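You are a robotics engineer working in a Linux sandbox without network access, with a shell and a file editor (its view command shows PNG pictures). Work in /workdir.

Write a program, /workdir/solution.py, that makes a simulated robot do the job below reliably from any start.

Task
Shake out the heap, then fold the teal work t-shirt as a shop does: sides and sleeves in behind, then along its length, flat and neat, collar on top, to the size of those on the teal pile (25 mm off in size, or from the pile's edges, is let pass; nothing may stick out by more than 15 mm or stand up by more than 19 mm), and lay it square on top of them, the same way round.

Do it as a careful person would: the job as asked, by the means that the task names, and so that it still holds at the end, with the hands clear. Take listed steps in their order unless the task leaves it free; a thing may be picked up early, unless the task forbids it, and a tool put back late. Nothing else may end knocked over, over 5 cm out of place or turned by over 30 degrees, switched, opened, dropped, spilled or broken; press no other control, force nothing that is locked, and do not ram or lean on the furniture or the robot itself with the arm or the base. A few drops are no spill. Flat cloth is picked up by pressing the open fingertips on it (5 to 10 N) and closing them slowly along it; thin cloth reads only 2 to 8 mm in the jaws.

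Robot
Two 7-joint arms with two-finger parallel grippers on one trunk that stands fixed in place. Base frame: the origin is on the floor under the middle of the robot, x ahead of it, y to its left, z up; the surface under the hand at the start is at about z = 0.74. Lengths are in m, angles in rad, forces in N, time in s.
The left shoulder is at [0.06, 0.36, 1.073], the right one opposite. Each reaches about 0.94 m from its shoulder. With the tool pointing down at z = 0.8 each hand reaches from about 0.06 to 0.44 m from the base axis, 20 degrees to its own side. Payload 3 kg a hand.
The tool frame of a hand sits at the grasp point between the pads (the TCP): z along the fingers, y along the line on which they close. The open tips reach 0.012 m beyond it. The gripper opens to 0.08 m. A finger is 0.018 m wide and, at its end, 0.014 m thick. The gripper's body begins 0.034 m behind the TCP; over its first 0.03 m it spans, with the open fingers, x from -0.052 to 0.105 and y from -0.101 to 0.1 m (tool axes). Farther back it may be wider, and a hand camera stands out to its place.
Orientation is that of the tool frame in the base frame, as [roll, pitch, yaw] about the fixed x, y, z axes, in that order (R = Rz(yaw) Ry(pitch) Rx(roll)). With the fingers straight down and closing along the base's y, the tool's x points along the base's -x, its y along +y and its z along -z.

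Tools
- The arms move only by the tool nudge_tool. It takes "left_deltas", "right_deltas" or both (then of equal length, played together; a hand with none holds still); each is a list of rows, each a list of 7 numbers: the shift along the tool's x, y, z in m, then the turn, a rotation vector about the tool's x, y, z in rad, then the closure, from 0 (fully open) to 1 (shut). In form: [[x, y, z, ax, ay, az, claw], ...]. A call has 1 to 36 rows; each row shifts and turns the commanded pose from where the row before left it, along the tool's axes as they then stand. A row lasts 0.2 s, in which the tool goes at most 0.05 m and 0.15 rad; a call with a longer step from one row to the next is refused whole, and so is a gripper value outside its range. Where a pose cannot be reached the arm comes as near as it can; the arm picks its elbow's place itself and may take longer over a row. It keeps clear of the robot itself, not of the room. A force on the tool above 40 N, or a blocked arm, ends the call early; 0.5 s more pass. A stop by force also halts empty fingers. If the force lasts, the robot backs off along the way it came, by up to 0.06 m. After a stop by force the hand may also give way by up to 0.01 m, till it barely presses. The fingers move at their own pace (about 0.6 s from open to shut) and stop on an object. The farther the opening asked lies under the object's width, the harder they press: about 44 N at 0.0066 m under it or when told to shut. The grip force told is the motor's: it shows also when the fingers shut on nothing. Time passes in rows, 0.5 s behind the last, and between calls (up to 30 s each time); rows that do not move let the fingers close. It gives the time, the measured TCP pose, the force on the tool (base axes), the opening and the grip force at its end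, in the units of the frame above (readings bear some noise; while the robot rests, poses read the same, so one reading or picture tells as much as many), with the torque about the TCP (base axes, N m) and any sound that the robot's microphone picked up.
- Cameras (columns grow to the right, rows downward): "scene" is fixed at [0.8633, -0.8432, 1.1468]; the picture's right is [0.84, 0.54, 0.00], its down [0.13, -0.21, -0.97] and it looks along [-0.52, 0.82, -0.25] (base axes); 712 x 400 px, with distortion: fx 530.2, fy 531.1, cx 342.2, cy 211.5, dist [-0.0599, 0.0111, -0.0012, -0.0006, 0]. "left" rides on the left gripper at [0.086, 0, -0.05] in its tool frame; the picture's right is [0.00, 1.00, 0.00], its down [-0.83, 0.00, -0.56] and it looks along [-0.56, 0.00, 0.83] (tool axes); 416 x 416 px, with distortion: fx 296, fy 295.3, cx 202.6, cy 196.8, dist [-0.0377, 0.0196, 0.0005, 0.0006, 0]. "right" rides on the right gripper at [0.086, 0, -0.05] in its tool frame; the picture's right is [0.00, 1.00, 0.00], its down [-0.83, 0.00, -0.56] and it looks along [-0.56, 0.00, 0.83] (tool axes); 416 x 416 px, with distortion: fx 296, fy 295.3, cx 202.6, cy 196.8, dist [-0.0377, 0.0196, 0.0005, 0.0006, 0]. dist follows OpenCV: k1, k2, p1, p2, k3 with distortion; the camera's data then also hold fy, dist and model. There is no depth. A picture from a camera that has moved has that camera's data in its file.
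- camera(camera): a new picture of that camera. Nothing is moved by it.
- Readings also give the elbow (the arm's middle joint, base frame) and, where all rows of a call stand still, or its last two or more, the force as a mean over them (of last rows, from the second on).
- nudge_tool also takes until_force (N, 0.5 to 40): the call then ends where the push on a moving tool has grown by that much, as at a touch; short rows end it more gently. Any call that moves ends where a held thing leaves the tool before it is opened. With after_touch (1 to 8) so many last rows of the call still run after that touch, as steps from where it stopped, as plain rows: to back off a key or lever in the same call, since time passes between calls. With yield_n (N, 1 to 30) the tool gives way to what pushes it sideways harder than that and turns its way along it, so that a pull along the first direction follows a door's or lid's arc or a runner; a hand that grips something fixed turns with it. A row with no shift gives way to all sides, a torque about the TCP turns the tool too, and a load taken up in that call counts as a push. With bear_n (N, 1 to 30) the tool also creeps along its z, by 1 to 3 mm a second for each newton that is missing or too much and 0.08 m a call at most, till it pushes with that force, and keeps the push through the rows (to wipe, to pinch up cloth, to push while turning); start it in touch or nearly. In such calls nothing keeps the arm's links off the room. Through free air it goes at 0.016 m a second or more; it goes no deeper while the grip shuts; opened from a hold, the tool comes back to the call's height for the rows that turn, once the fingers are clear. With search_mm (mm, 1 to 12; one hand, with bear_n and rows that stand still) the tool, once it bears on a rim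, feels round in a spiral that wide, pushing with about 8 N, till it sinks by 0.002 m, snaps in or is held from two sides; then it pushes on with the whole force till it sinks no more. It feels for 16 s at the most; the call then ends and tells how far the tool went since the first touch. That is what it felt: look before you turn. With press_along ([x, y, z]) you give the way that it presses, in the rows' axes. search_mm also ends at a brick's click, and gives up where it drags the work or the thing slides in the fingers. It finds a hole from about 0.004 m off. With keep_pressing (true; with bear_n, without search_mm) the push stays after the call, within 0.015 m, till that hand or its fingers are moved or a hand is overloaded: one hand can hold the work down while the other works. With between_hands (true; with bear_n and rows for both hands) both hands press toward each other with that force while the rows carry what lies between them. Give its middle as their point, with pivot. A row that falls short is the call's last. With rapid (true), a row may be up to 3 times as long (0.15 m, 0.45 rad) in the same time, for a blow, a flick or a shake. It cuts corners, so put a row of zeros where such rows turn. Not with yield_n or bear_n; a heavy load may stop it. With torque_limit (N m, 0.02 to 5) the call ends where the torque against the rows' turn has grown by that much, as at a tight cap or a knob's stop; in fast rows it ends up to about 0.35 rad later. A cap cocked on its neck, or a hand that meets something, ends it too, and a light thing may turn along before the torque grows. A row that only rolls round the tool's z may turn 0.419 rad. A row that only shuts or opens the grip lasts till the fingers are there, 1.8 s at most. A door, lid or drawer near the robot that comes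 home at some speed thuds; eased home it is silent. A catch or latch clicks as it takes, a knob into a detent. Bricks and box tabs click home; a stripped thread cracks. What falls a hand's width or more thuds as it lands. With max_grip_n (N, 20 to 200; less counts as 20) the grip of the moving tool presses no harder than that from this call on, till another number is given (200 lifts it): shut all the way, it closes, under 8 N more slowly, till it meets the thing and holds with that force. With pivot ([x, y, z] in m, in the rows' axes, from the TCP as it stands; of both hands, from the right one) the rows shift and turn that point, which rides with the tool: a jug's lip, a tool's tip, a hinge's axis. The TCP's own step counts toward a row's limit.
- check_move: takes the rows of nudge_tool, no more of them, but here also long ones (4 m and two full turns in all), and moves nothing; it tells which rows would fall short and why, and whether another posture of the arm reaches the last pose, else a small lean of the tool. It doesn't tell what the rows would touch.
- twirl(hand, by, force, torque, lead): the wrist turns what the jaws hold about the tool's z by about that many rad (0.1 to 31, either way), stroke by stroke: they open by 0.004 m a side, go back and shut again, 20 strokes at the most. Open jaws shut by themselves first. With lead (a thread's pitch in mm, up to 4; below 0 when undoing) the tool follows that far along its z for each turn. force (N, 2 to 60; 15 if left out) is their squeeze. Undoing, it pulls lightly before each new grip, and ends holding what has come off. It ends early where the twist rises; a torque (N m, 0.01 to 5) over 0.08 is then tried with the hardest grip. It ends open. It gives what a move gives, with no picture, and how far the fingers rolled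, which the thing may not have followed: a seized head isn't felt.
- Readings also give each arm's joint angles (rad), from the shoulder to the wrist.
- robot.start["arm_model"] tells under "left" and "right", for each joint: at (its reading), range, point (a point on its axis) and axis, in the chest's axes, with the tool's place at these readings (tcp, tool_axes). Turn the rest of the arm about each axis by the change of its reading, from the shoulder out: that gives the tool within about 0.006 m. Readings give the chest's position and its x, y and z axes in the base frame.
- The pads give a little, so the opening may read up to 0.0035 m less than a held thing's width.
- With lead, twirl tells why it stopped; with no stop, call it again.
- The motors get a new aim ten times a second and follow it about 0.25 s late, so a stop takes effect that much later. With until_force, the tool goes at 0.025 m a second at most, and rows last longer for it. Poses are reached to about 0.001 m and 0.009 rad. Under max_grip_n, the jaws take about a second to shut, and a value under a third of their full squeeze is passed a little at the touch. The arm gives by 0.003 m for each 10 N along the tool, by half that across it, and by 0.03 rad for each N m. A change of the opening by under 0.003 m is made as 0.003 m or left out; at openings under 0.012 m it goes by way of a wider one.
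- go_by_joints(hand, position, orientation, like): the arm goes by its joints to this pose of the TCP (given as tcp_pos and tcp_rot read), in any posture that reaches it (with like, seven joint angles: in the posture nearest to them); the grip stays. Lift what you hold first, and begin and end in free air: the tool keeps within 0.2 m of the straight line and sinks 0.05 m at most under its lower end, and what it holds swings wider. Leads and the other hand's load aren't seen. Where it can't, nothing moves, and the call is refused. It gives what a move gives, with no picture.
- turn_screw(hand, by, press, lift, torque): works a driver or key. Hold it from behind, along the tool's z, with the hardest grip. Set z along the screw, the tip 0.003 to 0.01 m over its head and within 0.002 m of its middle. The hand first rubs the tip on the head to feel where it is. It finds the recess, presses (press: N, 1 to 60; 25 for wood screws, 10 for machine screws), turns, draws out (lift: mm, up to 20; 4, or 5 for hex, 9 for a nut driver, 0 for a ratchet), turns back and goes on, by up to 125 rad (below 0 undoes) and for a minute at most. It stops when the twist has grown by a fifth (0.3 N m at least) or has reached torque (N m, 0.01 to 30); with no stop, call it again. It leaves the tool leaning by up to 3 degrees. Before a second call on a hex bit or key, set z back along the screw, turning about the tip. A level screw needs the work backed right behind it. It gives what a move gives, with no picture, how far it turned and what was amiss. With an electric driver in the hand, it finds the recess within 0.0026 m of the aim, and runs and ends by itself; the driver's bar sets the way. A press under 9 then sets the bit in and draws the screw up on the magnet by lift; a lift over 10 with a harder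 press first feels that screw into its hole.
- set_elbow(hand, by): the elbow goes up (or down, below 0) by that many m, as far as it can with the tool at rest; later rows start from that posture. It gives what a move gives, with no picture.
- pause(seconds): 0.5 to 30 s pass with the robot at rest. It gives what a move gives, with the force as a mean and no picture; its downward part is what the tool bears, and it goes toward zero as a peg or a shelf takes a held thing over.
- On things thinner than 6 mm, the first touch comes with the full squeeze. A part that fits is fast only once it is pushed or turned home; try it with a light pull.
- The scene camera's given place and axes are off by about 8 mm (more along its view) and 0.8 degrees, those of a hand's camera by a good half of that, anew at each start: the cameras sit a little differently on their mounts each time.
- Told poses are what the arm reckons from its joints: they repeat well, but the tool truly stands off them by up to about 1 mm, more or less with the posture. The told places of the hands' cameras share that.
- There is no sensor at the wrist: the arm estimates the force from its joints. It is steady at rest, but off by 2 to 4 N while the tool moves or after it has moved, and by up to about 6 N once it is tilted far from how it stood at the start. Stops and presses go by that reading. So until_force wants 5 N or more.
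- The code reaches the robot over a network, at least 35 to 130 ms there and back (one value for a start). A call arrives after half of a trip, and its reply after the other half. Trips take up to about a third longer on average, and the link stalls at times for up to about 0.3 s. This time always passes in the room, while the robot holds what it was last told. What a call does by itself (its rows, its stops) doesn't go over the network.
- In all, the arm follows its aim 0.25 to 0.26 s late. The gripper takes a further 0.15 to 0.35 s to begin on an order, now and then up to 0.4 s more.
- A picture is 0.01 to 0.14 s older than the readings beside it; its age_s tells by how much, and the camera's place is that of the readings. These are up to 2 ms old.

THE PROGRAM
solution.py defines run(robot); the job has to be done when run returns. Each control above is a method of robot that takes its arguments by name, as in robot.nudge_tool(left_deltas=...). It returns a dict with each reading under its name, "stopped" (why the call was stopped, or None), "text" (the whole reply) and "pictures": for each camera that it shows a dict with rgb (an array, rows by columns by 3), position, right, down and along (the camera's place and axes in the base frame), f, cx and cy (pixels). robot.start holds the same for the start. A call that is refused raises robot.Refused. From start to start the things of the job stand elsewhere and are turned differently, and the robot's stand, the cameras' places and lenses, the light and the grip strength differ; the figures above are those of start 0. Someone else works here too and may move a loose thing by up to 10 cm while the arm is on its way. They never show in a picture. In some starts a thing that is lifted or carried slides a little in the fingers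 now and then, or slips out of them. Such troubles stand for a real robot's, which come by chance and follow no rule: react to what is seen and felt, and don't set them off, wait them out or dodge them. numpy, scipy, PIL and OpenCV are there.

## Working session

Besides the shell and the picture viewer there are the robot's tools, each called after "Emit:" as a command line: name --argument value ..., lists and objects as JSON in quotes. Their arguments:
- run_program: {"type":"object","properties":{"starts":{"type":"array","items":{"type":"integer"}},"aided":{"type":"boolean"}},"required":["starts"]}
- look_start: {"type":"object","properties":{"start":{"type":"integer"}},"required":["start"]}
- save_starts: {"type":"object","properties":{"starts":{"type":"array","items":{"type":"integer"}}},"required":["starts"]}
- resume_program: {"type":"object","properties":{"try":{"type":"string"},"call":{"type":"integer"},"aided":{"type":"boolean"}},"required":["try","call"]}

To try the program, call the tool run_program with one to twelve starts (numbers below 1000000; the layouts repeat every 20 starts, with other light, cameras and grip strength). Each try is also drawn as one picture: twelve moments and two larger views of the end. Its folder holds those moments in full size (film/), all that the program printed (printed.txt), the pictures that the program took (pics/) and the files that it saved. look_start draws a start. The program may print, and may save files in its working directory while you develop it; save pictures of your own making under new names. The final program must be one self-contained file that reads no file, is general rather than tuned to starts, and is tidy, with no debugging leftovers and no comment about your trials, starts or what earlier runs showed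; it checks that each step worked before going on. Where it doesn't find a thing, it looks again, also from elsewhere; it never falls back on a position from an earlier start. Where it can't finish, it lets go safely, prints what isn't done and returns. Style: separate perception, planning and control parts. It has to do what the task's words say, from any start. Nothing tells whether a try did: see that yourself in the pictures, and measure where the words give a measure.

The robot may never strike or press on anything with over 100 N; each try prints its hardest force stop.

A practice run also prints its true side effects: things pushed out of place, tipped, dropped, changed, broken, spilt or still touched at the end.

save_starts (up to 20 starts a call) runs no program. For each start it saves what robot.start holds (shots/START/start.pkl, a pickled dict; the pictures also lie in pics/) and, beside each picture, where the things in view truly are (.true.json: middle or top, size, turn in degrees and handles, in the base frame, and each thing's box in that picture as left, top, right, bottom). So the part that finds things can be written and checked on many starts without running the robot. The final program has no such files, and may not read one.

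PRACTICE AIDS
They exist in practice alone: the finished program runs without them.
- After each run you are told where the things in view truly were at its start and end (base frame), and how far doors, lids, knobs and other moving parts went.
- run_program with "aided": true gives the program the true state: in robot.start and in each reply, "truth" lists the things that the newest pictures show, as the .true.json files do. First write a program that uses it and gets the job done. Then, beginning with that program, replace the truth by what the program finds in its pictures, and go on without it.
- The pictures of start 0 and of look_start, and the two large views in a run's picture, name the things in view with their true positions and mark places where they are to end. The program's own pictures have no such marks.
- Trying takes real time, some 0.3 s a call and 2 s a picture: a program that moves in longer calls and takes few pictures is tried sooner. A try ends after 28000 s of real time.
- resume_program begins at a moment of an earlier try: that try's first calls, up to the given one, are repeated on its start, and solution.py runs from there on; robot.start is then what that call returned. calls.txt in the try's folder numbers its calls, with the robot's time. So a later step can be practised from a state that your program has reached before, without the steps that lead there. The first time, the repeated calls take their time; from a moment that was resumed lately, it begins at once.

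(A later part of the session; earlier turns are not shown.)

```bash
cd /workdir; cat src/2_see.py
```

```text
# ---------------------------------------------------------------- perception

CELL = 0.002
MAP_ORIGIN = vec(0.14, -1.12)
MAP_SHAPE = (500, 780)
MAP_POINTS = MAP_ORIGIN + CELL * np.stack(np.indices(MAP_SHAPE), -1)
ON_TABLE = (abs(MAP_POINTS[..., 0] - 0.68) < 0.4) & (MAP_POINTS[..., 1] < 0.17)
MOUNT_SPREAD = vec(0.004, 0.004, 0.004, 0.008, 0.008, 0.008)
PILE_TOP = 0.785
HEM = (0.40, 0.54)


def at_height(points, z):
    points = np.asarray(points, float)
    return np.concatenate([points, np.full(points.shape[:-1] + (1,), z)], -1)


def cells(points):
    """Map columns and rows of table points, in OpenCV's order."""
    return ((np.asarray(points) - MAP_ORIGIN) / CELL)[..., ::-1]


def disc(radius):
    size = 2 * int(round(radius)) + 1
    return cv2.getStructuringElement(cv2.MORPH_ELLIPSE, (size, size))


def edge_gap(mask):
    """A function that tells how far table points lie inside the outline of a mask."""
    mask = mask.astype(np.uint8)
    gap = CELL * (cv2.distanceTransform(mask, cv2.DIST_L2, 5) - cv2.distanceTransform(1 - mask, cv2.DIST_L2, 5))
    return lambda points: map_coordinates(gap, cells(points).T[::-1], order=1, mode="nearest")


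class View:
    """One picture with its camera model and its cloth pixels."""

    def __init__(self, picture, mount=np.zeros(6)):
        self.rgb = np.asarray(picture["rgb"])
        self.told_eye = np.asarray(picture["position"], float)
        self.told_axes = np.array([picture["right"], picture["down"], picture["along"]], float)
        self.focal = vec(picture["f"], picture.get("fy", picture["f"]))
        self.centre = vec(picture["cx"], picture["cy"])
        self.dist = np.array(picture.get("dist", [0] * 5), float)
        self.remount(mount)
        red, green, blue = cv2.split(cv2.GaussianBlur(self.rgb.astype(np.float32), (0, 0), 0.7))
        self.cloth = (green - red > 0.14 * (green + red) + 2) & (green > 0.85 * blue)
        rows, columns = np.indices(self.cloth.shape)
        self.clear = (rows < self.centre[1] + 0.26 * self.focal[1]) | (abs(columns - self.centre[0]) < 0.27 * self.focal[0])

    def remount(self, mount):
        """Correct the told camera place by a shift and a turn in the camera's own axes."""
        self.eye = self.told_eye + mount[:3] @ self.told_axes
        self.axes = Rotation.from_rotvec(mount[3:]).as_matrix().T @ self.told_axes

    def project(self, points):
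        local = (np.asarray(points, float) - self.eye) @ self.axes.T
        depth = np.maximum(local[..., 2], 1e-6)
        x, y = local[..., 0] / depth, local[..., 1] / depth
        k1, k2, p1, p2, k3 = self.dist
        r2 = np.minimum(x * x + y * y, 2.0)
        gain = 1 + r2 * (k1 + r2 * (k2 + r2 * k3))
        u = x * gain + 2 * p1 * x * y + p2 * (r2 + 2 * x * x)
        v = y * gain + p1 * (r2 + 2 * y * y) + 2 * p2 * x * y
        return np.clip(self.centre + self.focal * np.stack([u, v], -1), -3000, 3000)

    def on_plane(self, pixels, z):
        matrix = np.eye(3)
        matrix[[0, 1], [0, 1]], matrix[:2, 2] = self.focal, self.centre
        flat = cv2.undistortPoints(np.asarray(pixels, float).reshape(-1, 1, 2), matrix, self.dist)
        rays = at_height(flat[:, 0], 1.0) @ self.axes
        return self.eye[:2] + rays[:, :2] * (z - self.eye[2]) / rays[:, 2:]

    def sample(self, image, points):
        """The image's values at a two-dimensional array of points in space."""
        pixels = self.project(points).astype(np.float32)
        return cv2.remap(image.astype(np.float32), pixels[..., 0], pixels[..., 1], cv2.INTER_LINEAR)

    def from_above(self, image, z):
        return self.sample(image, at_height(MAP_POINTS, z))

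    def beside(self, pile):
        """The pixels that do not show the pile."""
        box = np.concatenate([at_height(pile.corners(0.012), z) for z in (TABLE, PILE_TOP + 0.005)])
        hidden = np.zeros(self.cloth.shape, np.uint8)
        if ((box - self.eye) @ self.axes[2]).min() > 0.05:
            cv2.fillConvexPoly(hidden, cv2.convexHull(self.project(box).astype(np.int32)), 1)
        return hidden == 0

    def grain(self):
        """The fine pattern of the table top on the map, and where it can be seen."""
        bare = cv2.erode((self.clear & ~self.cloth).astype(np.uint8), disc(5))
        seen = (self.from_above(bare, TABLE) > 0.99) & ON_TABLE
        shade = self.from_above(np.log(self.rgb.mean(2) + 8), TABLE)
        weight = seen.astype(np.float32)
        fine, broad = (cv2.GaussianBlur(shade * weight, (0, 0), s) / (cv2.GaussianBlur(weight, (0, 0), s) + 1e-6)
                       for s in (0.9, 5))
        return np.clip(fine - broad, -0.06, 0.06) * weight, seen


def match_grain(first, second, search):
    """Places of the table top that two grain maps both show: (place, place, weight matrix)."""
    half = 28
    for row in range(half + search, MAP_SHAPE[0] - half - search, half):
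        for column in range(half + search, MAP_SHAPE[1] - half - search, half):
            inner = np.s_[row - half:row + half + 1, column - half:column + half + 1]
            outer = np.s_[row - half - search:row + half + search + 1, column - half - search:column + half + search + 1]
            if (first[1][inner] & second[1][inner]).mean() < 0.7:
                continue
            score = cv2.matchTemplate(second[0][outer], first[0][inner], cv2.TM_CCOEFF_NORMED)
            _, best, _, (c, r) = cv2.minMaxLoc(score)
            if best < 0.4 or min(r, c) < 1 or max(r, c) >= 2 * search:
                continue
            near = score[r - 1:r + 2, c - 1:c + 2]
            slope = vec(near[2, 1] - near[0, 1], near[1, 2] - near[1, 0]) / 2
            bend = np.maximum(2 * best - vec(near[2, 1] + near[0, 1], near[1, 2] + near[1, 0]), 1e-3)
            shift = vec(r, c) - search + slope / bend
            yield MAP_POINTS[row, column], MAP_POINTS[row, column] + CELL * shift, np.sqrt(bend / 0.2)


def calibrate(views):
    """The mount correction under which the views of one camera agree on the table's grain."""
    mount = np.zeros(6)
    for search in (16, 5):
        grains = [view.grain() for view in views]
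        pairs = []
        for i, j in zip(*np.triu_indices(len(views), 1)):
            found = list(match_grain(grains[i], grains[j], search))
            if found:
                a, b, weights = map(np.array, zip(*found))
                pairs.append((views[i], views[i].project(at_height(a, TABLE)),
                              views[j], views[j].project(at_height(b, TABLE)), weights))

        def misfit(trial):
            for view in views:
                view.remount(trial)
            gaps = [((one.on_plane(p, TABLE) - two.on_plane(q, TABLE)) * w).ravel() for one, p, two, q, w in pairs]
            return np.concatenate(gaps + [0.001 * trial / MOUNT_SPREAD])

        for scale in (0.004, 0.0007):
            mount = least_squares(misfit, mount, loss="cauchy", f_scale=scale, x_scale=MOUNT_SPREAD).x
        r = misfit(mount)
        dbg('calib', mount[:3] * 1e3, np.degrees(mount[3:]), [len(p[1]) for p in pairs], np.percentile(abs(r), [50, 80]) * 1e3)  #DEV
    return mount


class Rectangle(Frame):
    """A folded shirt or the pile, seen from above; the origin is its middle."""

    def __init__(self, origin, turn, length, width):
        super().__init__(origin, turn)
        self.length, self.width = length, width

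    def outside(self, points):
        """How far points lie beyond the edges."""
        v, u = self.coords(points)
        return np.maximum(abs(v) - self.length / 2, abs(u) - self.width / 2)

    def moved_to(self, frame):
        return Rectangle(frame.origin, frame.turn, self.length, self.width)

    def corners(self, margin=0.0):
        return self.point(vec(-1, -1, 1, 1) * (self.length / 2 + margin),
                          vec(-1, 1, 1, -1) * (self.width / 2 + margin))


class Patch:
    """A connected piece of cloth on the table map."""

    def __init__(self, mask):
        contours, _ = cv2.findContours(mask.astype(np.uint8), cv2.RETR_EXTERNAL, cv2.CHAIN_APPROX_NONE)
        contour = max(contours, key=len)
        self.mask = cv2.drawContours(np.zeros(MAP_SHAPE, np.uint8), [contour], -1, 1, -1) > 0
        self.outline = MAP_ORIGIN + CELL * contour[:, 0, ::-1]
        self.points = MAP_POINTS[self.mask]
        self.area = len(self.points) * CELL ** 2
        self.middle = self.points.mean(0)

    def inward(self, place, radius=0.06):
        near = self.points[np.linalg.norm(self.points - place, axis=1) < radius]
        return unit(near.mean(0) - place)

    def tip(self, way):
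        """The end that lies farthest along a direction."""
        reach = self.points @ way
        return self.points[reach > reach.max() - 0.005].mean(0)

    def lobes(self):
        """Places on the outline, those that stick out most first."""
        kernel = disc(0.1 / CELL).astype(np.float32)
        filled = cv2.filter2D(self.mask.astype(np.float32), -1, kernel / kernel.sum())
        columns, rows = np.round(cells(self.outline)).astype(int).T
        found = []
        for place in self.outline[np.argsort(filled[rows, columns])]:
            if all(norm(place - other) > 0.08 for other in found):
                found.append(place)
        return found


def patches(mask, least=0.004):
    """The pieces of a mask, the largest first."""
    clean = cv2.morphologyEx(mask.astype(np.uint8), cv2.MORPH_OPEN, disc(1))
    clean = cv2.morphologyEx(clean, cv2.MORPH_CLOSE, disc(2))
    _, labels, stats, _ = cv2.connectedComponentsWithStats(clean)
    order = 1 + np.argsort(-stats[1:, cv2.CC_STAT_AREA])
    return [Patch(labels == k) for k in order if stats[k, cv2.CC_STAT_AREA] * CELL ** 2 > least]


def find_shirt(views, pile, z=TABLE + 0.005):
    """The largest piece of cloth beside the pile that no view shows as bare table."""
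    cloth, bare = np.zeros((2, *MAP_SHAPE), bool)
    for view in views:
        cloth |= view.from_above(view.cloth & view.beside(pile), z) > 0.5
        bare |= view.from_above(~view.cloth & view.clear & view.beside(pile), z) > 0.5
    found = patches(cloth & ~bare, 0.001)
    return found[0] if found else None


def find_pile(view):
    """The piece of cloth that fills its bounding rectangle best."""
    best, best_fill = None, 0.88
    for patch in patches(view.from_above(view.cloth, PILE_TOP) > 0.5, 0.05):
        middle, size, degrees = cv2.minAreaRect(patch.outline.astype(np.float32))
        turn = wrap(rad(degrees) + (QUARTER if size[1] > size[0] else 0), np.pi)
        fill = patch.area / (size[0] * size[1])
        if fill > best_fill:
            best, best_fill = Rectangle(middle, turn, max(size), min(size)), fill
    return best


def track_pile(view, pile):
    """The pile near its last known place, also where the shirt lies against it."""
    step, half = 0.004, 0.28
    grid = step * (np.stack(np.indices((201, 201)), -1) - 100)
    seen = view.sample(view.cloth, at_height(pile.origin + grid, PILE_TOP))
    count = int(half / step)
    local = grid[100 - count:101 + count, 100 - count:101 + count]
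    best = (0.6, pile)
    for turn in pile.turn + rad(np.arange(-30, 31, 2)):
        outside = pile.moved_to(Frame((0, 0), turn)).outside(local)
        inner, outer = (outside < 0) & (outside > -0.04), (outside > 0) & (outside < 0.04)
        template = (inner / inner.sum() - outer / outer.sum()).astype(np.float32)
        _, score, _, (column, row) = cv2.minMaxLoc(cv2.matchTemplate(seen, template, cv2.TM_CCORR))
        if score > best[0]:
            best = (score, pile.moved_to(Frame(pile.origin + grid[row + count, column + count], turn)))
    return fit_edges(view, best[1])


def fit_edges(view, pile):
    """The pile set exactly on its three straight edges."""
    gap, share = edge_gap(view.from_above(view.cloth, PILE_TOP) > 0.5), np.linspace(-0.4, 0.4, 15)
    v = pile.length * np.concatenate([share - 0.04, share - 0.04, np.full(15, -0.5)])
    u = pile.width * np.concatenate([np.full(15, 0.5), np.full(15, -0.5), share])
    start = vec(*pile.origin, pile.turn)
    fit = least_squares(lambda step: gap(Frame(start[:2] + step[:2], start[2] + step[2]).point(v, u)), np.full(3, 1e-3),
                        bounds=(-vec(0.02, 0.02, 0.07), vec(0.02, 0.02, 0.07)), loss="cauchy", f_scale=0.004, diff_step=0.2)
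    return pile.moved_to(Frame(start[:2] + fit.x[:2], start[2] + fit.x[2]))


def hanging_length(view, pile, grip):
    """How far the cloth hangs down from a grip, seen from the side."""
    normal = unit(grip[:2] - view.eye[:2])
    drop, aside = np.meshgrid(np.arange(0.05, 0.9, 0.004), np.arange(-0.25, 0.25, 0.004), indexing="ij")
    sheet = np.dstack([grip[:2] + aside[..., None] * perp(normal), grip[2] - drop])
    seen = (view.sample(view.cloth & view.beside(pile), sheet) > 0.5).astype(np.uint8)
    count, labels, stats, _ = cv2.connectedComponentsWithStats(seen)
    if count < 2:
        return 0.0
    rows, columns = np.nonzero(labels == 1 + np.argmax(stats[1:, cv2.CC_STAT_AREA]))
    if drop[rows.min(), 0] > 0.25:
        return 0.0
    unsure = view.sample(view.cloth | ~view.beside(pile), sheet) > 0.5
    below = unsure[rows.max():, columns[rows > rows.max() - 3]].any(1)
    return float(drop[rows.max() + np.argmin(np.append(below, False)) - 1, 0])


def find_hem(patch):
    """The two square corners of a straight far edge, by hand; None if the hem does not lie out."""
    corners = {hand: patch.tip(unit(vec(1, SIDE[hand]))) for hand in HANDS}
    edge = corners["left"] - corners["right"]
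    frame = Frame((corners["left"] + corners["right"]) / 2, angle(edge) - QUARTER)
    v, u = frame.coords(patch.points)
    behind = (v > -0.16) & (abs(u) < norm(edge) / 2)
    filled = behind.sum() * CELL ** 2 / max(0.16 * norm(edge), 1e-9)
    beside = ((v > -0.16) & (abs(u) > norm(edge) / 2 + 0.04)).sum() * CELL ** 2
    dbg('hem?', norm(edge), filled, v.max(), beside)  #DEV
    return corners if HEM[0] < norm(edge) < HEM[1] and filled > 0.88 and v.max() < 0.03 and beside < 0.002 else None


def find_collar(patch):
    """The frame of the collar's notch in the outline, with v into the cloth; None if there is no such notch."""
    gap, outline = edge_gap(patch.mask), patch.outline
    u = np.linspace(-0.13, 0.13, 53)
    v = np.interp(abs(u), [0, 0.03, 0.055, 0.077, 0.092, 0.13], [0, -0.003, -0.009, -0.02, -0.004, 0.011])

    def misfit(trial):
        return gap(Frame(trial[:2], trial[2]).point(v, u))

    ahead, behind = np.roll(outline, -25, 0), np.roll(outline, 25, 0)
    trials = sorted((vec(*place, angle(perp(way))) for place, way in zip(outline[::3], (ahead - behind)[::3])),
                    key=lambda trial: norm(misfit(trial)))
    best = min((least_squares(misfit, trial, diff_step=1e-3) for trial in trials[:6]), key=lambda fit: fit.cost)
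    dbg('collar', best.x, np.std(best.fun) * 1000)  #DEV
    return Frame(best.x[:2], best.x[2]) if np.std(best.fun) < 0.0042 else None


def shows_front(view, collar):
    """Whether the deep, darker band of the front neckline lies behind the collar's notch."""
    out, u = np.meshgrid(np.arange(-0.032, 0.052, 0.002), np.linspace(-0.05, 0.05, 26), indexing="ij")
    v = 0.088 - 7.5 * u ** 2 + out
    shade = view.sample(np.log(view.rgb[..., 1] + 8.0), at_height(collar.point(v, u), TABLE + 0.003))
    steps = [np.median(2 * shade[k + 10:k + 16].mean(0) - shade[k:k + 8].mean(0) - shade[k + 18:k + 26].mean(0)) for k in range(17)]
    dbg('neckline', max(steps), np.argmax(steps))  #DEV
    return max(steps) > 0.055


def fit_body(patch, guess):
    """The frame of a shirt or strip that lies flat: origin in the middle of the hem, v away from the collar."""
    frame = guess
    for _ in range(3):
        v, u = frame.coords(patch.points)
        hem = np.percentile(v, 99)
        levels = hem - np.arange(0.05, 0.36, 0.02)
        spans = np.array([(u[band].min(), u[band].max()) for band in (abs(v - level) < 0.01 for level in levels) if band.any()])
        if len(spans) < len(levels):
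            raise Trouble("the shirt does not lie out at full length")
        slope, offset = np.polyfit(levels, spans.mean(1), 1)
        frame = Frame(frame.point(hem, offset + slope * hem), frame.turn + np.arctan(slope))
    hem = end_of(patch, frame)
    return Rectangle(frame.point(hem, 0), frame.turn, hem - frame.coords(patch.points)[0].min(),
                     float(np.median(np.ptp(spans, axis=1))))


def end_of(patch, frame):
    """How far along the frame the middle of the cloth reaches."""
    v, u = frame.coords(patch.points)
    return float(np.median([v[abs(u - level) < 0.01].max(initial=-1) for level in np.linspace(-0.1, 0.1, 11)]))


def edge_at(patch, frame, level, side):
    """How far to one side the cloth reaches at a level along the frame."""
    v, u = frame.coords(patch.points)
    return float((side * u[abs(v - level) < 0.012]).max(initial=0))


def sleeve_end(patch, body, side, hand):
    """The outermost place (v, u) of a sleeve that lies on the table within a hand's reach."""
    v, u = body.coords(patch.points)
    inside = ((cv2.erode(patch.mask.astype(np.uint8), disc(8)) > 0) & ON_TABLE)[patch.mask]
    near = np.linalg.norm(patch.points - SHOULDER[hand][:2], axis=1) < REACH[1] - 0.01
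    best = np.argmax(np.where(inside & near, side * u - 2 * (v + 0.82 * body.length) ** 2, -np.inf))
    return v[best], side * u[best]
```

```bash
cd /workdir; cat src/4_ctrl.py src/9_dev.py; cat dev/v31.py; cat dev/st.py; cat dev/r1.py; cat build.py
```

```text
# ------------------------------------------------------------------- control

PINCH_OPENING = 1 - 0.05 / 0.08
NARROW_OPENING = 1 - 0.04 / 0.08
PINCH_FORCE = 7
HELD_WIDTH = 0.0015


class Arms:
    """Moves the two hands and keeps their newest readings."""

    def __init__(self, robot):
        self.robot = robot
        self.readings = dict(robot.start)
        self.jolted = False
        self.mounts = {hand: np.zeros(6) for hand in HANDS}
        self.closure = {hand: 1.0 if self.width(hand) < 0.02 else 0.0 for hand in HANDS}

    def place(self, hand):
        return np.array(self.readings[hand + "_tcp_pos"], float)

    def axes(self, hand):
        return Rotation.from_euler("xyz", self.readings[hand + "_tcp_rot"]).as_matrix()

    def width(self, hand):
        return self.readings[hand + "_gripper_width"]

    def holds(self, hand):
        return self.closure[hand] > 0.9 and self.width(hand) > HELD_WIDTH

    def here(self, hand):
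        place, (yaw, lean) = self.place(hand), yaw_and_lean(self.axes(hand))
        guess = azimuth(hand, place) + SIDE[hand] * self.readings[hand + "_joint angles"][6]
        return vec(*place, guess + wrap(yaw - guess), *lean, KEEP)

    def send(self, rows, **options):
        """One call; returns how many rows ran. A single jolt that leaves no force behind is no reason to give up."""
        try:
            reply = self.robot.nudge_tool(**{hand + "_deltas": r for hand, r in rows.items()}, **options)
        except self.robot.Refused as refusal:
            raise Trouble(f"a move was refused: {refusal}") from refusal
        self.readings.update(reply)
        ends = [int(row) for row in re.findall(r"(?:as far as the arm can:|stopped in) row (\d+)", reply["text"])]
        ran = max(1, min(ends + [max(map(len, rows.values()))]))
        self.closure.update({hand: r[ran - 1][6] for hand, r in rows.items()})
        stopped = None if "until_force" in options else reply.get("stopped")
        if stopped and ("force" not in stopped or "back" in stopped or self.jolted):
            raise Trouble(stopped)
        self.jolted = bool(stopped)
        return ran - self.jolted

    def play(self, paths, slack=0.03, **options):
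        scale, done = 3 if options.get("rapid") else 1, 0
        while done < max(map(len, paths.values()), default=0):
            done += self.send({hand: to_rows(self.place(hand), self.axes(hand), path[done:done + 36], scale)
                               for hand, path in paths.items()}, **options)
        for hand, path in paths.items():
            miss = norm(self.place(hand) - path[-1][:3])
            if miss > .006: dbg('SHORT', hand, miss, path[-1])  #DEV
            if miss > slack:
                raise Trouble(f"the {hand} hand did not get to its place")

    def go(self, ways, step=0.048, turn=0.14, calm=0, **options):
        """Move hands through way points: {hand: pose or list of poses}."""
        ways = {hand: way if isinstance(way, list) else [way] for hand, way in ways.items()}
        starts = {hand: shifted(self.here(hand), closure=self.closure[hand]) for hand in ways}
        paths = interpolate(starts, ways, step, turn)
        if calm:
            paths = {hand: calmed([starts[hand]] + path, calm)[1:] for hand, path in paths.items()}
        self.play(paths, **options)

    def unwind(self, hand):
        """Bring the elbow back over the line from shoulder to hand, if it has strayed."""
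        joints = list(self.readings[hand + "_joint angles"])
        if abs(joints[2]) > 0.65:
            like = [joints[0] + joints[2], joints[1], 0.0, *joints[3:]]
            dbg('unwind', hand, joints)  #DEV
            with contextlib.suppress(self.robot.Refused):
                self.readings.update(self.robot.go_by_joints(hand=hand, position=list(self.readings[hand + "_tcp_pos"]),
                                                             orientation=list(self.readings[hand + "_tcp_rot"]), like=like))

    def look(self, hand):
        reply = self.robot.camera(camera=hand)
        self.readings.update(reply)
        return View(reply["pictures"][hand], self.mounts[hand])

    def touch_down(self, hands):
        """Press the fingertips on the surface just under them."""
        for _ in range(5):
            self.send({hand: [[0] * 6 + [self.closure[hand]]] * 4 for hand in hands}, bear_n=PINCH_FORCE)
            hands = [hand for hand in hands if self.readings[hand + "_contact_force"][2] < 0.7 * PINCH_FORCE]
            if not hands:
                return
        raise Trouble(f"the {hands[0]} hand does not find the table")

    def pinch(self, poses, inside, opening=PINCH_OPENING):
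        """Press the open fingertips on the cloth and close them along it; a hand that gets none tries farther inside."""
        for _ in range(3):
            self.go({hand: [shifted(p, dz=0.07, closure=opening), shifted(p, dz=0.008, closure=opening)]
                     for hand, p in poses.items()}, slack=0.012)
            self.touch_down(poses)
            self.send({hand: [[0] * 6 + [1]] for hand in poses}, bear_n=PINCH_FORCE)
            poses = {hand: shifted(p, *(0.009 * unit(inside - p[:2]))) for hand, p in poses.items() if not self.holds(hand)}
            if not poses:
                return
            self.let_go(poses, 0.04)
        self.check_grip(poses)

    def check_grip(self, hands):
        for hand in hands:
            if not self.holds(hand):
                raise Trouble(f"the {hand} hand holds no cloth")

    def let_go(self, hands, rise=0.1):
        """Open the jaws and draw them off the cloth."""
        heights = [0.001, 0.002, 0.003, 0.004, 0.005, 0.02, *np.linspace(0.02, rise, 2 + int(rise / 0.05))[1:]]
        self.play({hand: [shifted(self.here(hand), dz=dz, closure=PINCH_OPENING) for dz in heights] for hand in hands})

    def wipe_off(self, hands, stroke):
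        """Open the jaws and stroke the pinched edge over as they leave."""
        self.send({hand: [[0] * 6 + [0.7]] for hand in hands})
        self.go({hand: [shifted(self.here(hand), *stroke, dz) for dz in (0.002, 0.1)] for hand in hands}, step=0.03)




import pickle, sys, time
_log = open('log.txt', 'w')
np.set_printoptions(precision=3, suppress=True, linewidth=200)
_state = dict(n=0, t0=time.time(), k=0)
def _fmt(a):
    if isinstance(a, (float, np.floating)): return '%.3f' % a
    if isinstance(a, dict): return '{' + ', '.join(f'{k}: {_fmt(v)}' for k, v in a.items()) + '}'
    if isinstance(a, (list, tuple)): return '[' + ', '.join(map(_fmt, a)) + ']'
    return str(a)
def dbg(tag, *a, **data):
    print('  *', tag, *map(_fmt, a), file=_log, flush=True)
    if data:
        _state['k'] += 1
        pickle.dump(data, open(f"d{_state['n']:03d}_{_state['k']:02d}_{tag}.pkl", 'wb'))
class _Proxy:
    def __init__(s, r): s.r = r; s.start = r.start; s.Refused = r.Refused
    def __getattr__(s, name):
        def call(**kw):
            f = sys._getframe(1); names = []
            while f and len(names) < 2:
                if f.f_code.co_name not in ('send', 'play', 'go', 'look', '<listcomp>', '<dictcomp>'): names.append(f.f_code.co_name)
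                f = f.f_back
            if _state.get('clock', 0) > _state.get('cap', 430): raise _Cap()
            rep = getattr(s.r, name)(**kw); _state['clock'] = rep.get('clock', 0); _state['n'] += 1; n = _state['n']
            if name == 'camera':
                c = kw['camera']; pic = dict(rep['pictures'][c]); pic['truth'] = rep.get('truth'); pic['hand'] = c
                if c in HANDS: pic['tcp'] = rep.get(c + '_tcp_pos'); pic['rot'] = rep.get(c + '_tcp_rot')
                pickle.dump(pic, open(f'p{n:03d}_{names[0]}_{c}.pkl', 'wb'))
                t = [t for t in rep.get('truth') or [] if 'work' in t['name']]
                for q in rep.get('truth') or []:
                    if 'timber' not in q['name'] and names[0] in ('look_at_pile',) and 'dev_stereo' not in names and c != 'scene': print('    TRUE', {k: q[k] for k in q if k not in ('box', 'handles')}, file=_log)
                print(f'#{n} camera {c}', *([] if not t else [{k: t[0][k] for k in ('own_corners', 'neck', 'top_z', 'lies_open')}]), file=_log, flush=True)
            elif name == 'check_move': pass
            else:
                hs = [h for h in HANDS if h + '_deltas' in kw or kw.get('hand') == h]
                print(f'#{n}', '<'.join(names), 't=%.1f real=%.0f' % (rep['clock'], time.time() - _state['t0']), rep.get('stopped') or '',
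                      *[f"\n    {h[0]} p={np.array(rep[h+'_tcp_pos'])} F={rep[h+'_contact_force']} w={rep[h+'_gripper_width']} q={np.round(rep[h+'_joint angles'],1).tolist()}" for h in hs], file=_log, flush=True)
                for l in rep['text'].splitlines():
                    if 'out of reach' in l or 'sound' in l or 'thud' in l: print('    NOTE', l, file=_log)
                if not rep['text'].startswith('clock'): print('    TEXT', rep['text'].split('clock:')[0].strip(), file=_log, flush=True)
            return rep
        return call
_run = run
def run(robot):
    _state['rng'] = np.random.default_rng(int(next(iter(robot.start['pictures'].values()))['rgb'].sum())) if robot.start.get('pictures') else np.random.default_rng(0)
    if 'vary' in globals(): vary(_state['rng']); dbg('variant', V)
    try: _run(_Proxy(robot))
    except _Cap: dbg('CAP')
class _Cap(Exception): pass
def dev_stereo(job):
    a, p = job.arms, job.pile
    dbg('laid', pile=(p.origin, p.turn, p.length, p.width))
    for v, u, z in ((-0.1, 0.1, 1.22), (-0.1, -0.1, 1.22), (0.05, 0.0, 1.24)):
        try:
            a.go({"left": pose("left", vec(0.4, 0.1, 1.25)), "right": camera_pose("right", vec(*p.point(v, u), z), vec(*p.origin, 0.81), p.turn)}); a.look("right")
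        except Trouble as t: dbg('stereo', t)
    a.robot.camera(camera='scene')
def vary(rng):
    V['sleeve'] = [0.04, 0.055][rng.integers(2)]
    V['taper'] = [0.012, 0.028][rng.integers(2)]
    V['dump'] = [0.03, 0.09, 0.15][rng.integers(3)]
# stereo height maps
exec(open('/workdir/dev/sv.py').read().split("if __name__")[0])
def sweep(views,fr,vr,ur,zs,res=.002,win=4):
    Vv,Uu=np.meshgrid(np.arange(*vr,res),np.arange(*ur,res),indexing='ij'); P=fr.point(Vv,Uu); C=[]
    G=[]
    for v in views:
        g=np.log(v.rgb.astype(np.float32).mean(2)+6); G.append(cv2.GaussianBlur(g,(0,0),.6))
    B=lambda a,s:cv2.GaussianBlur(a,(0,0),s)
    for z in zs:
        I=[v.sample(g,at_height(P,z)) for v,g in zip(views,G)]; I=[i-B(i,5) for i in I]; I=[i/np.sqrt(B(i*i,win)+1e-5) for i in I]
        C.append(np.mean([B(I[a]*I[b],win) for a in range(len(I)) for b in range(a)],0))
    C=1-np.array(C); S=np.zeros_like(C)
    from scipy.ndimage import grey_erosion
    pen=-np.minimum(abs(np.arange(-12,13))*.05,.6)[:,None]
    for ax in (1,2):
        for sg in (1,-1):
            c=np.moveaxis(C,ax,0)[::sg]; L=c[0]; o=[L]
            for k in range(1,len(c)):
                m=L.min(0); L=c[k]+np.minimum(grey_erosion(L,structure=pen,mode='nearest'),m+.9)-m; o.append(L)
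            S+=np.moveaxis(np.array(o)[::sg],0,ax)
    H=zs[S.argmin(0)]; H=cv2.medianBlur(H.astype(np.float32),5)
    pts=np.dstack([P,H]); rgb=views[-1].sample(views[-1].rgb,pts); cl=np.all([v.sample(v.cloth,pts)>.5 for v in views],0)
    return H,rgb,cl
def paint(H,cl,lo,hi):
    im=cv2.applyColorMap(np.clip((H-lo)/(hi-lo)*255,0,255).astype(np.uint8),cv2.COLORMAP_TURBO)[...,::-1].copy(); im[~cl]//=4; return im
def bright(im):
    g=im.astype(float); sel=g[...,1]>g[...,0]*1.25; m=np.median(g[...,1][sel]) if sel.any() else 100
    return np.clip(g*125/m,0,255).astype(np.uint8)
def true_pile(d):
    for f in sorted(glob.glob(d+'/p*.pkl'))[::-1]:
        t=[q for q in pickle.load(open(f,'rb'))['truth'] or [] if 'folded' in q['name']]
        if t: q=max(t,key=lambda q:q['centre'][2]); return Rectangle(q['centre'][:2],rad(q['yaw']+90),.372,.286)
if __name__=='__main__':
    n=int(sys.argv[1]); ims=[];lab=[]
    for d in runs(n):
        if sys.argv[2:] and sid(d) not in sys.argv[2:]: continue
        R=sorted(glob.glob(d+'/p*_dev_stereo_right.pkl'))[-4:-1]
        if not R: continue
        p=true_pile(d); H,rgb,cl=sweep([view_of(d,f) for f in R],p,(-.22,.22),(-.19,.19),np.arange(.775,.845,.001))
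        inner=np.zeros_like(cl); inner[32:-32,38:-38]=1
        print(sid(d),'top pct 10/50/90/99.5',(np.percentile(H[inner&cl],[10,50,90,99.5])-.788)*1000)
        for im in (bright(rgb),paint(H,cl,.788,.838)):
            im=cv2.resize(im,None,fx=1.5,fy=1.5); cv2.rectangle(im,(int(47*.75),int(34*.75)),(int(333*.75),int(406*.75)),(255,255,255),1); ims.append(im); lab.append(sid(d))
    show(ims,6,labels=lab)
# r1.py RUN [starts]: final result, colour and height, in the pile's frame
exec(open('/workdir/dev/st.py').read().split("if __name__=='__main__':\n    n=int(sys.argv[1]); ims=[];lab=[]")[0])
n=int(sys.argv[1]); ims=[];lab=[]
for d in runs(n):
    if sys.argv[2:] and sid(d) not in sys.argv[2:]: continue
    R=sorted(glob.glob(d+'/p*_dev_stereo_right.pkl'))[-3:]
    if not R: continue
    p=Rectangle(*pk(d+'/d*_laid.pkl')[-1]['pile']); H,rgb,cl=sweep([view_of(d,f) for f in R],p,(-.23,.23),(-.19,.19),np.arange(.765,.845,.001))
    inner=np.zeros_like(cl); inner[32:-32,32:-32]=1
    var=[l for l in open(d+'/log.txt') if 'variant' in l]; var=re.findall(r'(sleeve|taper|dump): ([\d.]+)',var[0]) if var else []
    t=[q for q in pickle.load(open(R[-1],'rb'))['truth'] or [] if 'work' in q['name']]
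    oc=np.array(p.coords(np.array(t[0]['own_corners']))).T if t else None
    print(sid(d),[v for k,v in var],'pct',(np.percentile(H[inner&cl],[10,50,90,99.5])-.788)*1000,*([] if not t else ['top',round(t[0]['top_z']*1000-788),np.round(oc*1000).astype(int).tolist()]))
    for im in (bright(rgb),paint(H,cl,.788,.838)):
        im=cv2.resize(im,None,fx=1.4,fy=1.4); px=lambda v,u:(int((u+.19)*700),int((v+.23)*700)); cv2.rectangle(im,px(-p.length/2,-p.width/2),px(p.length/2,p.width/2),(255,255,255),1); ims.append(im); lab.append(sid(d))
        for k,c in enumerate(oc if t else []): cv2.circle(im,px(*c),3,(255,0,255) if k<2 else (255,255,0),-1)
show(ims,6,labels=lab)
import sys,glob
final='--final' in sys.argv
extra=[a for a in sys.argv[1:] if a.endswith('.py')]
parts=[f for f in sorted(glob.glob('/workdir/src/[1-8]*.py'))]
text=''.join(open(f).read() for f in parts+extra)
if final: text=''.join(l for l in text.splitlines(True) if not l.rstrip().endswith('#DEV'))
else: text+=open('/workdir/src/9_dev.py').read()
open('/workdir/solution.py','w').write(text)
compile(text,'solution.py','exec'); print(len(text.splitlines()),'lines')
```

```bash
cd /workdir; time python3 dev/r1.py 31; ls runs | tail -30; cat dev/sv.py
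```

```text
41 ['0.040', '0.028', '0.030'] pct [11. 23. 30. 33.] top 39 [[121, 85], [144, -128], [135, -98], [76, 65]]
42 ['0.055', '0.012', '0.150'] pct [ 9. 21. 31. 38.] top 42 [[132, 110], [115, -116], [101, -65], [55, 90]]
45 ['0.040', '0.028', '0.030'] pct [ 9. 25. 43. 51.] top 53 [[-124, 42], [66, -27], [144, -57], [177, 77]]
46 ['0.055', '0.028', '0.030'] pct [ 6. 17. 26. 31.] top 39 [[122, 125], [136, -97], [112, -93], [98, 78]]
47 ['0.055', '0.028', '0.030'] pct [12. 21. 28. 35.] top 41 [[141, 132], [127, -123], [102, -116], [118, 31]]
49 ['0.040', '0.028', '0.090'] pct [ 9. 21. 28. 36.] top 40 [[140, 167], [118, -104], [103, -109], [133, 84]]
50 ['0.040', '0.012', '0.150'] pct [14. 23. 30. 36.] top 37 [[131, 62], [112, -117], [96, -77], [92, 33]]
51 ['0.040', '0.028', '0.150'] pct [17. 25. 30. 35.] top 39 [[133, 78], [122, -79], [105, -87], [94, 38]]
53 ['0.040', '0.028', '0.150'] pct [10. 21. 29. 34.] top 47 [[153, 125], [116, -95], [97, -129], [99, 12]]
55 ['0.040', '0.028', '0.030'] pct [-3. 25. 49. 56.] top 78 [[-98, 8], [-66, 51], [112, -153], [223, 32]]
58 ['0.055', '0.028', '0.030'] pct [16. 26. 32. 46.] top 50 [[137, 78], [119, -118], [95, -47], [100, 18]]
59 ['0.040', '0.028', '0.150'] pct [14. 23. 30. 35.] top 39 [[127, 86], [124, -71], [91, -53], [99, 43]]
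024_start11
025_start11
026_start11
027_start11
028_start11
029_start11
030_start20
030_start22
030_start23
030_start24
030_start25
030_start27
030_start28
030_start29
030_start32
030_start34
030_start36
030_start37
031_start41
031_start42
031_start45
031_start46
031_start47
031_start49
031_start50
031_start51
031_start53
031_start55
031_start58
031_start59
# sv.py RUN TAG INDEX [cols] [starts..]: k-th look of that tag of each start, with marks
exec(open('/workdir/dev/t2.py').read())
def view_of(d,f):
    p=pickle.load(open(f,'rb')); m=pk(d+'/d*_mounts.pkl')
    return View(p,m[0]['mounts'][p['hand']] if m else np.zeros(6))
if __name__=='__main__':
    n=int(sys.argv[1]); tag=sys.argv[2]; k=int(sys.argv[3]); cols=int(sys.argv[4]) if len(sys.argv)>4 else 4
    ims=[];lab=[]
    for d in runs(n):
        if sys.argv[5:] and sid(d) not in sys.argv[5:]: continue
        fs=sorted(glob.glob(d+f'/p*_{tag}*.pkl'))
        if k>=len(fs) or not fs: continue
        f=fs[k]; c=int(os.path.basename(f)[1:4])
        lines=[];marks=[]
        for g in pk(d+f'/d{c:03d}_*')+pk(d+f'/d{c+1:03d}_*'):
            lines+=[g[x] for x in ('fit',) if x in g]; marks+=list(g.get('marks',[]))
        ims.append(top(view_of(d,f),(.18,1.0,-.58,.3),res=.0027,lines=lines,marks=marks)); lab.append(sid(d))
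    show(ims,cols,labels=lab)
real	0m13.569s
user	0m13.549s
sys	0m0.139s
```

View /workdir/dev/v.png

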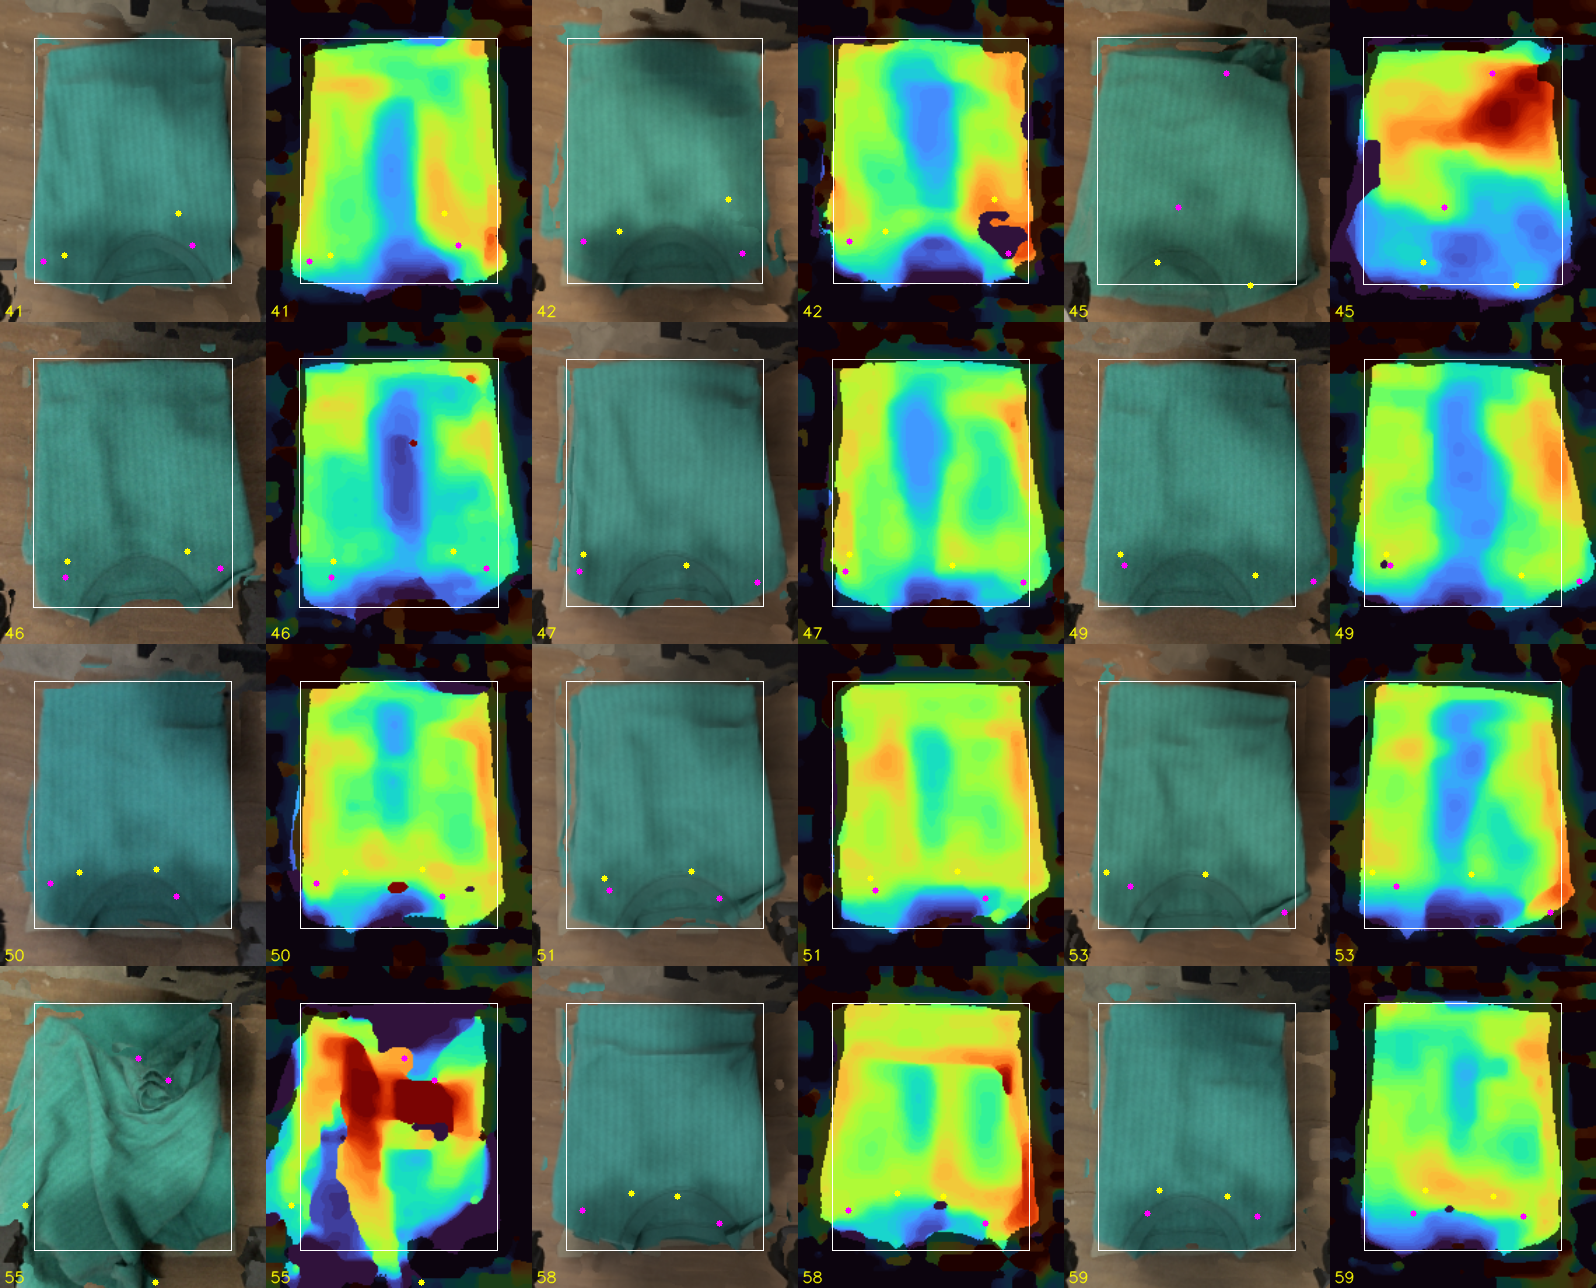

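```bash
cd /workdir; cat dev/t2.py | head -60; cat dev/r2.py; for d in runs/031_*; do echo $d $(grep -h "length fold" $d/log.txt) $(grep -h "\* packet" $d/log.txt); grep -A3 "\* body" $d/log.txt | grep body | tail -1; awk '/length fold/{f=1} f&&/camera left/{print; exit}' $d/log.txt; done
```

```text
import json,glob,os,sys,pickle
for _f in sorted(glob.glob('/workdir/src/[1-8]*.py')): exec(compile(open(_f).read(),_f,'exec'))
np.set_printoptions(precision=3,suppress=True,linewidth=200)
def dbg(*a,**k): pass
def load(png):
    p=json.load(open(png[:-4]+'.json')); p={k:(np.array(v) if isinstance(v,list) else v) for k,v in p.items()}
    p['rgb']=cv2.imread(png)[...,::-1].copy(); return p
def show(ims,cols=4,out='/workdir/dev/v.png',labels=None,h=None):
    if h: ims=[cv2.resize(i,(int(i.shape[1]*h/i.shape[0]),h),interpolation=cv2.INTER_AREA if h<i.shape[0] else cv2.INTER_CUBIC) for i in ims]
    H=max(i.shape[0] for i in ims);W=max(i.shape[1] for i in ims); cols=min(cols,len(ims))
    M=np.zeros((H*((len(ims)+cols-1)//cols),W*cols,3),np.uint8)
    for k,i in enumerate(ims):
        if i.ndim==2: i=np.dstack([i]*3)
        M[k//cols*H:k//cols*H+i.shape[0],k%cols*W:k%cols*W+i.shape[1]]=i
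        if labels: cv2.putText(M,str(labels[k]),(k%cols*W+4,k//cols*H+i.shape[0]-6),0,.5,(255,255,0),1,cv2.LINE_AA)
    cv2.imwrite(out,M[...,::-1])
def pk(pat): return [pickle.load(open(f,'rb')) for f in sorted(glob.glob(pat))]
def top(pic,box=(.2,1.0,-.6,.3),res=.002,z=.745,lines=[],marks=[],grid=True):
    v=pic if isinstance(pic,View) else View(pic); x0,x1,y0,y1=box
    X,Y=np.meshgrid(np.arange(x0,x1,res),np.arange(y0,y1,res),indexing='ij')
    uv=v.project(np.dstack([X,Y,0*X+z])).astype(np.float32)
    im=cv2.remap(v.rgb,uv[...,0],uv[...,1],cv2.INTER_CUBIC)
    px=lambda P:np.round((np.asarray(P)[...,1::-1]-[y0,x0])/res*8).astype(np.int32)
    if grid:
        for x in np.arange(np.ceil(x0*10)/10,x1-res,.1):
            r=int(round((x-x0)/res)); im[r:r+1,::8]=255; cv2.putText(im,'%.1f'%x,(0,r),0,.35,(255,255,0))
        for y in np.arange(np.ceil(y0*10)/10,y1-res,.1):
            c=int(round((y-y0)/res)); im[::8,c:c+1]=255; cv2.putText(im,'%.1f'%y,(c,10),0,.35,(255,255,0))
    for k,l in enumerate(lines): cv2.polylines(im,[px(l)],True,[(255,0,0),(255,255,0),(255,0,255)][k%3],1,cv2.LINE_AA,3)
    for m in marks: cv2.circle(im,tuple(map(int,px(m))),32,(255,0,255),2,cv2.LINE_AA,3)
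    return im
def runs(n): return sorted(glob.glob(f'/workdir/runs/{n:03d}_*'),key=lambda d:int(d.split('start')[-1]))
def sid(d): return d.split('start')[-1]
# r2.py RUN [starts]: table stages (flat, strip, packet)
exec(open('/workdir/dev/st.py').read().split("if __name__=='__main__':\n    n=int(sys.argv[1]); ims=[];lab=[]")[0])
n=int(sys.argv[1]); ims=[];lab=[]
for d in runs(n):
    if sys.argv[2:] and sid(d) not in sys.argv[2:]: continue
    g=sorted(glob.glob(d+'/d*_grips.pkl'))
    if not g: continue
    c=int(os.path.basename(g[-2 if len(g)>1 else 0])[1:4]); M=[pickle.load(open(f,'rb'))['marks'] for f in g[-2:]]
    L=[f for f in sorted(glob.glob(d+'/p*_survey_left.pkl')) if int(os.path.basename(f)[1:4])>=c-1]
    row=[bright(top(view_of(d,f),box,res=.0024,grid=False,marks=m)) for f,box,m in zip(L[:1]+L[2:4],[(.2,.95,-.48,.22),(.2,.95,-.35,.1),(.2,.95,-.35,.06)],[M[0][:2]+M[-1][:1],[],[]])]
    ims.append(np.hstack(row)); lab.append(sid(d))
show(ims,3,labels=lab)
runs/031_start41 build.py dev pics runs shots solution.py src src_old1 src_old2 src_old3 start0 length fold -0.319 -0.120 build.py dev pics runs shots solution.py src src_old1 src_old2 src_old3 start0 packet -0.316 {left: 0.127, right: -0.125} 0.364
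  * body [ 0.891 -0.056] 8.630 0.678 0.240
#96 camera left {'own_corners': [[0.498, -0.09, 0.78], [0.502, -0.167, 0.775], [0.328, -0.175, 0.756], [0.341, -0.099, 0.764]], 'neck': [0.253, -0.161, 0.726], 'top_z': 0.795, 'lies_open': 0.25}
runs/031_start42 build.py dev pics runs shots solution.py src src_old1 src_old2 src_old3 start0 length fold -0.319 -0.110 build.py dev pics runs shots solution.py src src_old1 src_old2 src_old3 start0 packet -0.316 {left: 0.141, right: -0.131} 0.364
  * body [ 0.886 -0.058] 9.720 0.676 0.269
#98 camera left {'own_corners': [[0.489, -0.087, 0.776], [0.488, -0.172, 0.793], [0.337, -0.175, 0.756], [0.356, -0.091, 0.767]], 'neck': [0.254, -0.164, 0.729], 'top_z': 0.8, 'lies_open': 0.26}
runs/031_start45 build.py dev pics runs shots solution.py src src_old1 src_old2 src_old3 start0 length fold -0.317 -0.140 build.py dev pics runs shots solution.py src src_old1 src_old2 src_old3 start0 packet -0.302 {left: 0.129, right: -0.127} 0.378
  * body [ 0.894 -0.072] 6.293 0.678 0.244
#100 camera left {'own_corners': [[0.546, -0.08, 0.792], [0.562, -0.172, 0.776], [0.346, -0.16, 0.751], [0.341, -0.12, 0.77]], 'neck': [0.252, -0.163, 0.725], 'top_z': 0.798, 'lies_open': 0.26}
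runs/031_start46 build.py dev pics runs shots solution.py src src_old1 src_old2 src_old3 start0 length fold -0.315 -0.105 build.py dev pics runs shots solution.py src src_old1 src_old2 src_old3 start0 packet -0.308 {left: 0.133, right: -0.134} 0.372
  * body [ 0.885 -0.056] 10.829 0.683 0.263
#100 camera left {'own_corners': [[0.48, -0.109, 0.779], [0.485, -0.176, 0.775], [0.343, -0.245, 0.757], [0.339, -0.119, 0.759]], 'neck': [0.253, -0.181, 0.73], 'top_z': 0.795, 'lies_open': 0.27}
runs/031_start47 build.py dev pics runs shots solution.py src src_old1 src_old2 src_old3 start0 length fold -0.318 -0.120 build.py dev pics runs shots solution.py src src_old1 src_old2 src_old3 start0 packet -0.318 {left: 0.126, right: -0.137} 0.362
  * body [ 0.88  -0.069] 8.678 0.665 0.239
#97 camera left {'own_corners': [[0.499, -0.109, 0.772], [0.518, -0.169, 0.784], [0.337, -0.256, 0.76], [0.385, -0.15, 0.77]], 'neck': [0.252, -0.162, 0.722], 'top_z': 0.796, 'lies_open': 0.25}
runs/031_start49 build.py dev pics runs shots solution.py src src_old1 src_old2 src_old3 start0 length fold -0.318 -0.120 build.py dev pics runs shots solution.py src src_old1 src_old2 src_old3 start0 packet -0.315 {left: 0.131, right: -0.132} 0.365
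  * body [ 0.882 -0.071] 9.848 0.673 0.249
#97 camera left {'own_corners': [[0.512, -0.112, 0.779], [0.514, -0.182, 0.781], [0.336, -0.25, 0.754], [0.388, -0.173, 0.775]], 'neck': [0.25, -0.169, 0.725], 'top_z': 0.801, 'lies_open': 0.25}
runs/031_start50 build.py dev pics runs shots solution.py src src_old1 src_old2 src_old3 start0 length fold -0.318 -0.115 build.py dev pics runs shots solution.py src src_old1 src_old2 src_old3 start0 packet -0.316 {left: 0.132, right: -0.130} 0.364
  * body [ 0.888 -0.061] 9.630 0.675 0.260
#97 camera left {'own_corners': [[0.5, -0.101, 0.782], [0.518, -0.199, 0.789], [0.348, -0.186, 0.764], [0.346, -0.135, 0.769]], 'neck': [0.254, -0.164, 0.727], 'top_z': 0.798, 'lies_open': 0.25}
runs/031_start51 build.py dev pics runs shots solution.py src src_old1 src_old2 src_old3 start0 length fold -0.317 -0.120 build.py dev pics runs shots solution.py src src_old1 src_old2 src_old3 start0 packet -0.314 {left: 0.123, right: -0.130} 0.366
  * body [ 0.88  -0.066] 9.954 0.670 0.237
#96 camera left {'own_corners': [[0.51, -0.119, 0.778], [0.518, -0.181, 0.788], [0.34, -0.251, 0.755], [0.365, -0.149, 0.78]], 'neck': [0.251, -0.171, 0.724], 'top_z': 0.792, 'lies_open': 0.25}
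runs/031_start53 build.py dev pics runs shots solution.py src src_old1 src_old2 src_old3 start0 length fold -0.317 -0.130 build.py dev pics runs shots solution.py src src_old1 src_old2 src_old3 start0 packet -0.314 {left: 0.129, right: -0.127} 0.366
  * body [ 0.892 -0.063] 10.513 0.679 0.244
#98 camera left {'own_corners': [[0.531, -0.084, 0.775], [0.525, -0.171, 0.781], [0.356, -0.286, 0.751], [0.392, -0.17, 0.779]], 'neck': [0.252, -0.174, 0.733], 'top_z': 0.796, 'lies_open': 0.25}
runs/031_start55 build.py dev pics runs shots solution.py src src_old1 src_old2 src_old3 start0 length fold -0.317 -0.135 build.py dev pics runs shots solution.py src src_old1 src_old2 src_old3 start0 packet -0.309 {left: 0.127, right: -0.133} 0.371
  * body [ 0.895 -0.071] 6.854 0.679 0.250
#95 camera left {'own_corners': [[0.539, -0.111, 0.784], [0.553, -0.144, 0.781], [0.343, -0.228, 0.754], [0.36, -0.132, 0.779]], 'neck': [0.254, -0.155, 0.73], 'top_z': 0.797, 'lies_open': 0.26}
runs/031_start58 build.py dev pics runs shots solution.py src src_old1 src_old2 src_old3 start0 length fold -0.317 -0.125 build.py dev pics runs shots solution.py src src_old1 src_old2 src_old3 start0 packet -0.317 {left: 0.128, right: -0.129} 0.363
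  * body [ 0.888 -0.063] 9.225 0.678 0.244
#99 camera left {'own_corners': [[0.515, -0.101, 0.775], [0.514, -0.155, 0.774], [0.342, -0.171, 0.757], [0.354, -0.161, 0.794]], 'neck': [0.252, -0.147, 0.727], 'top_z': 0.809, 'lies_open': 0.26}
runs/031_start59 build.py dev pics runs shots solution.py src src_old1 src_old2 src_old3 start0 length fold -0.318 -0.120 build.py dev pics runs shots solution.py src src_old1 src_old2 src_old3 start0 packet -0.317 {left: 0.125, right: -0.124} 0.363
  * body [ 0.886 -0.061] 7.233 0.668 0.239
#97 camera left {'own_corners': [[0.509, -0.077, 0.784], [0.522, -0.119, 0.794], [0.324, -0.15, 0.753], [0.343, -0.1, 0.77]], 'neck': [0.249, -0.149, 0.723], 'top_z': 0.796, 'lies_open': 0.24}
```

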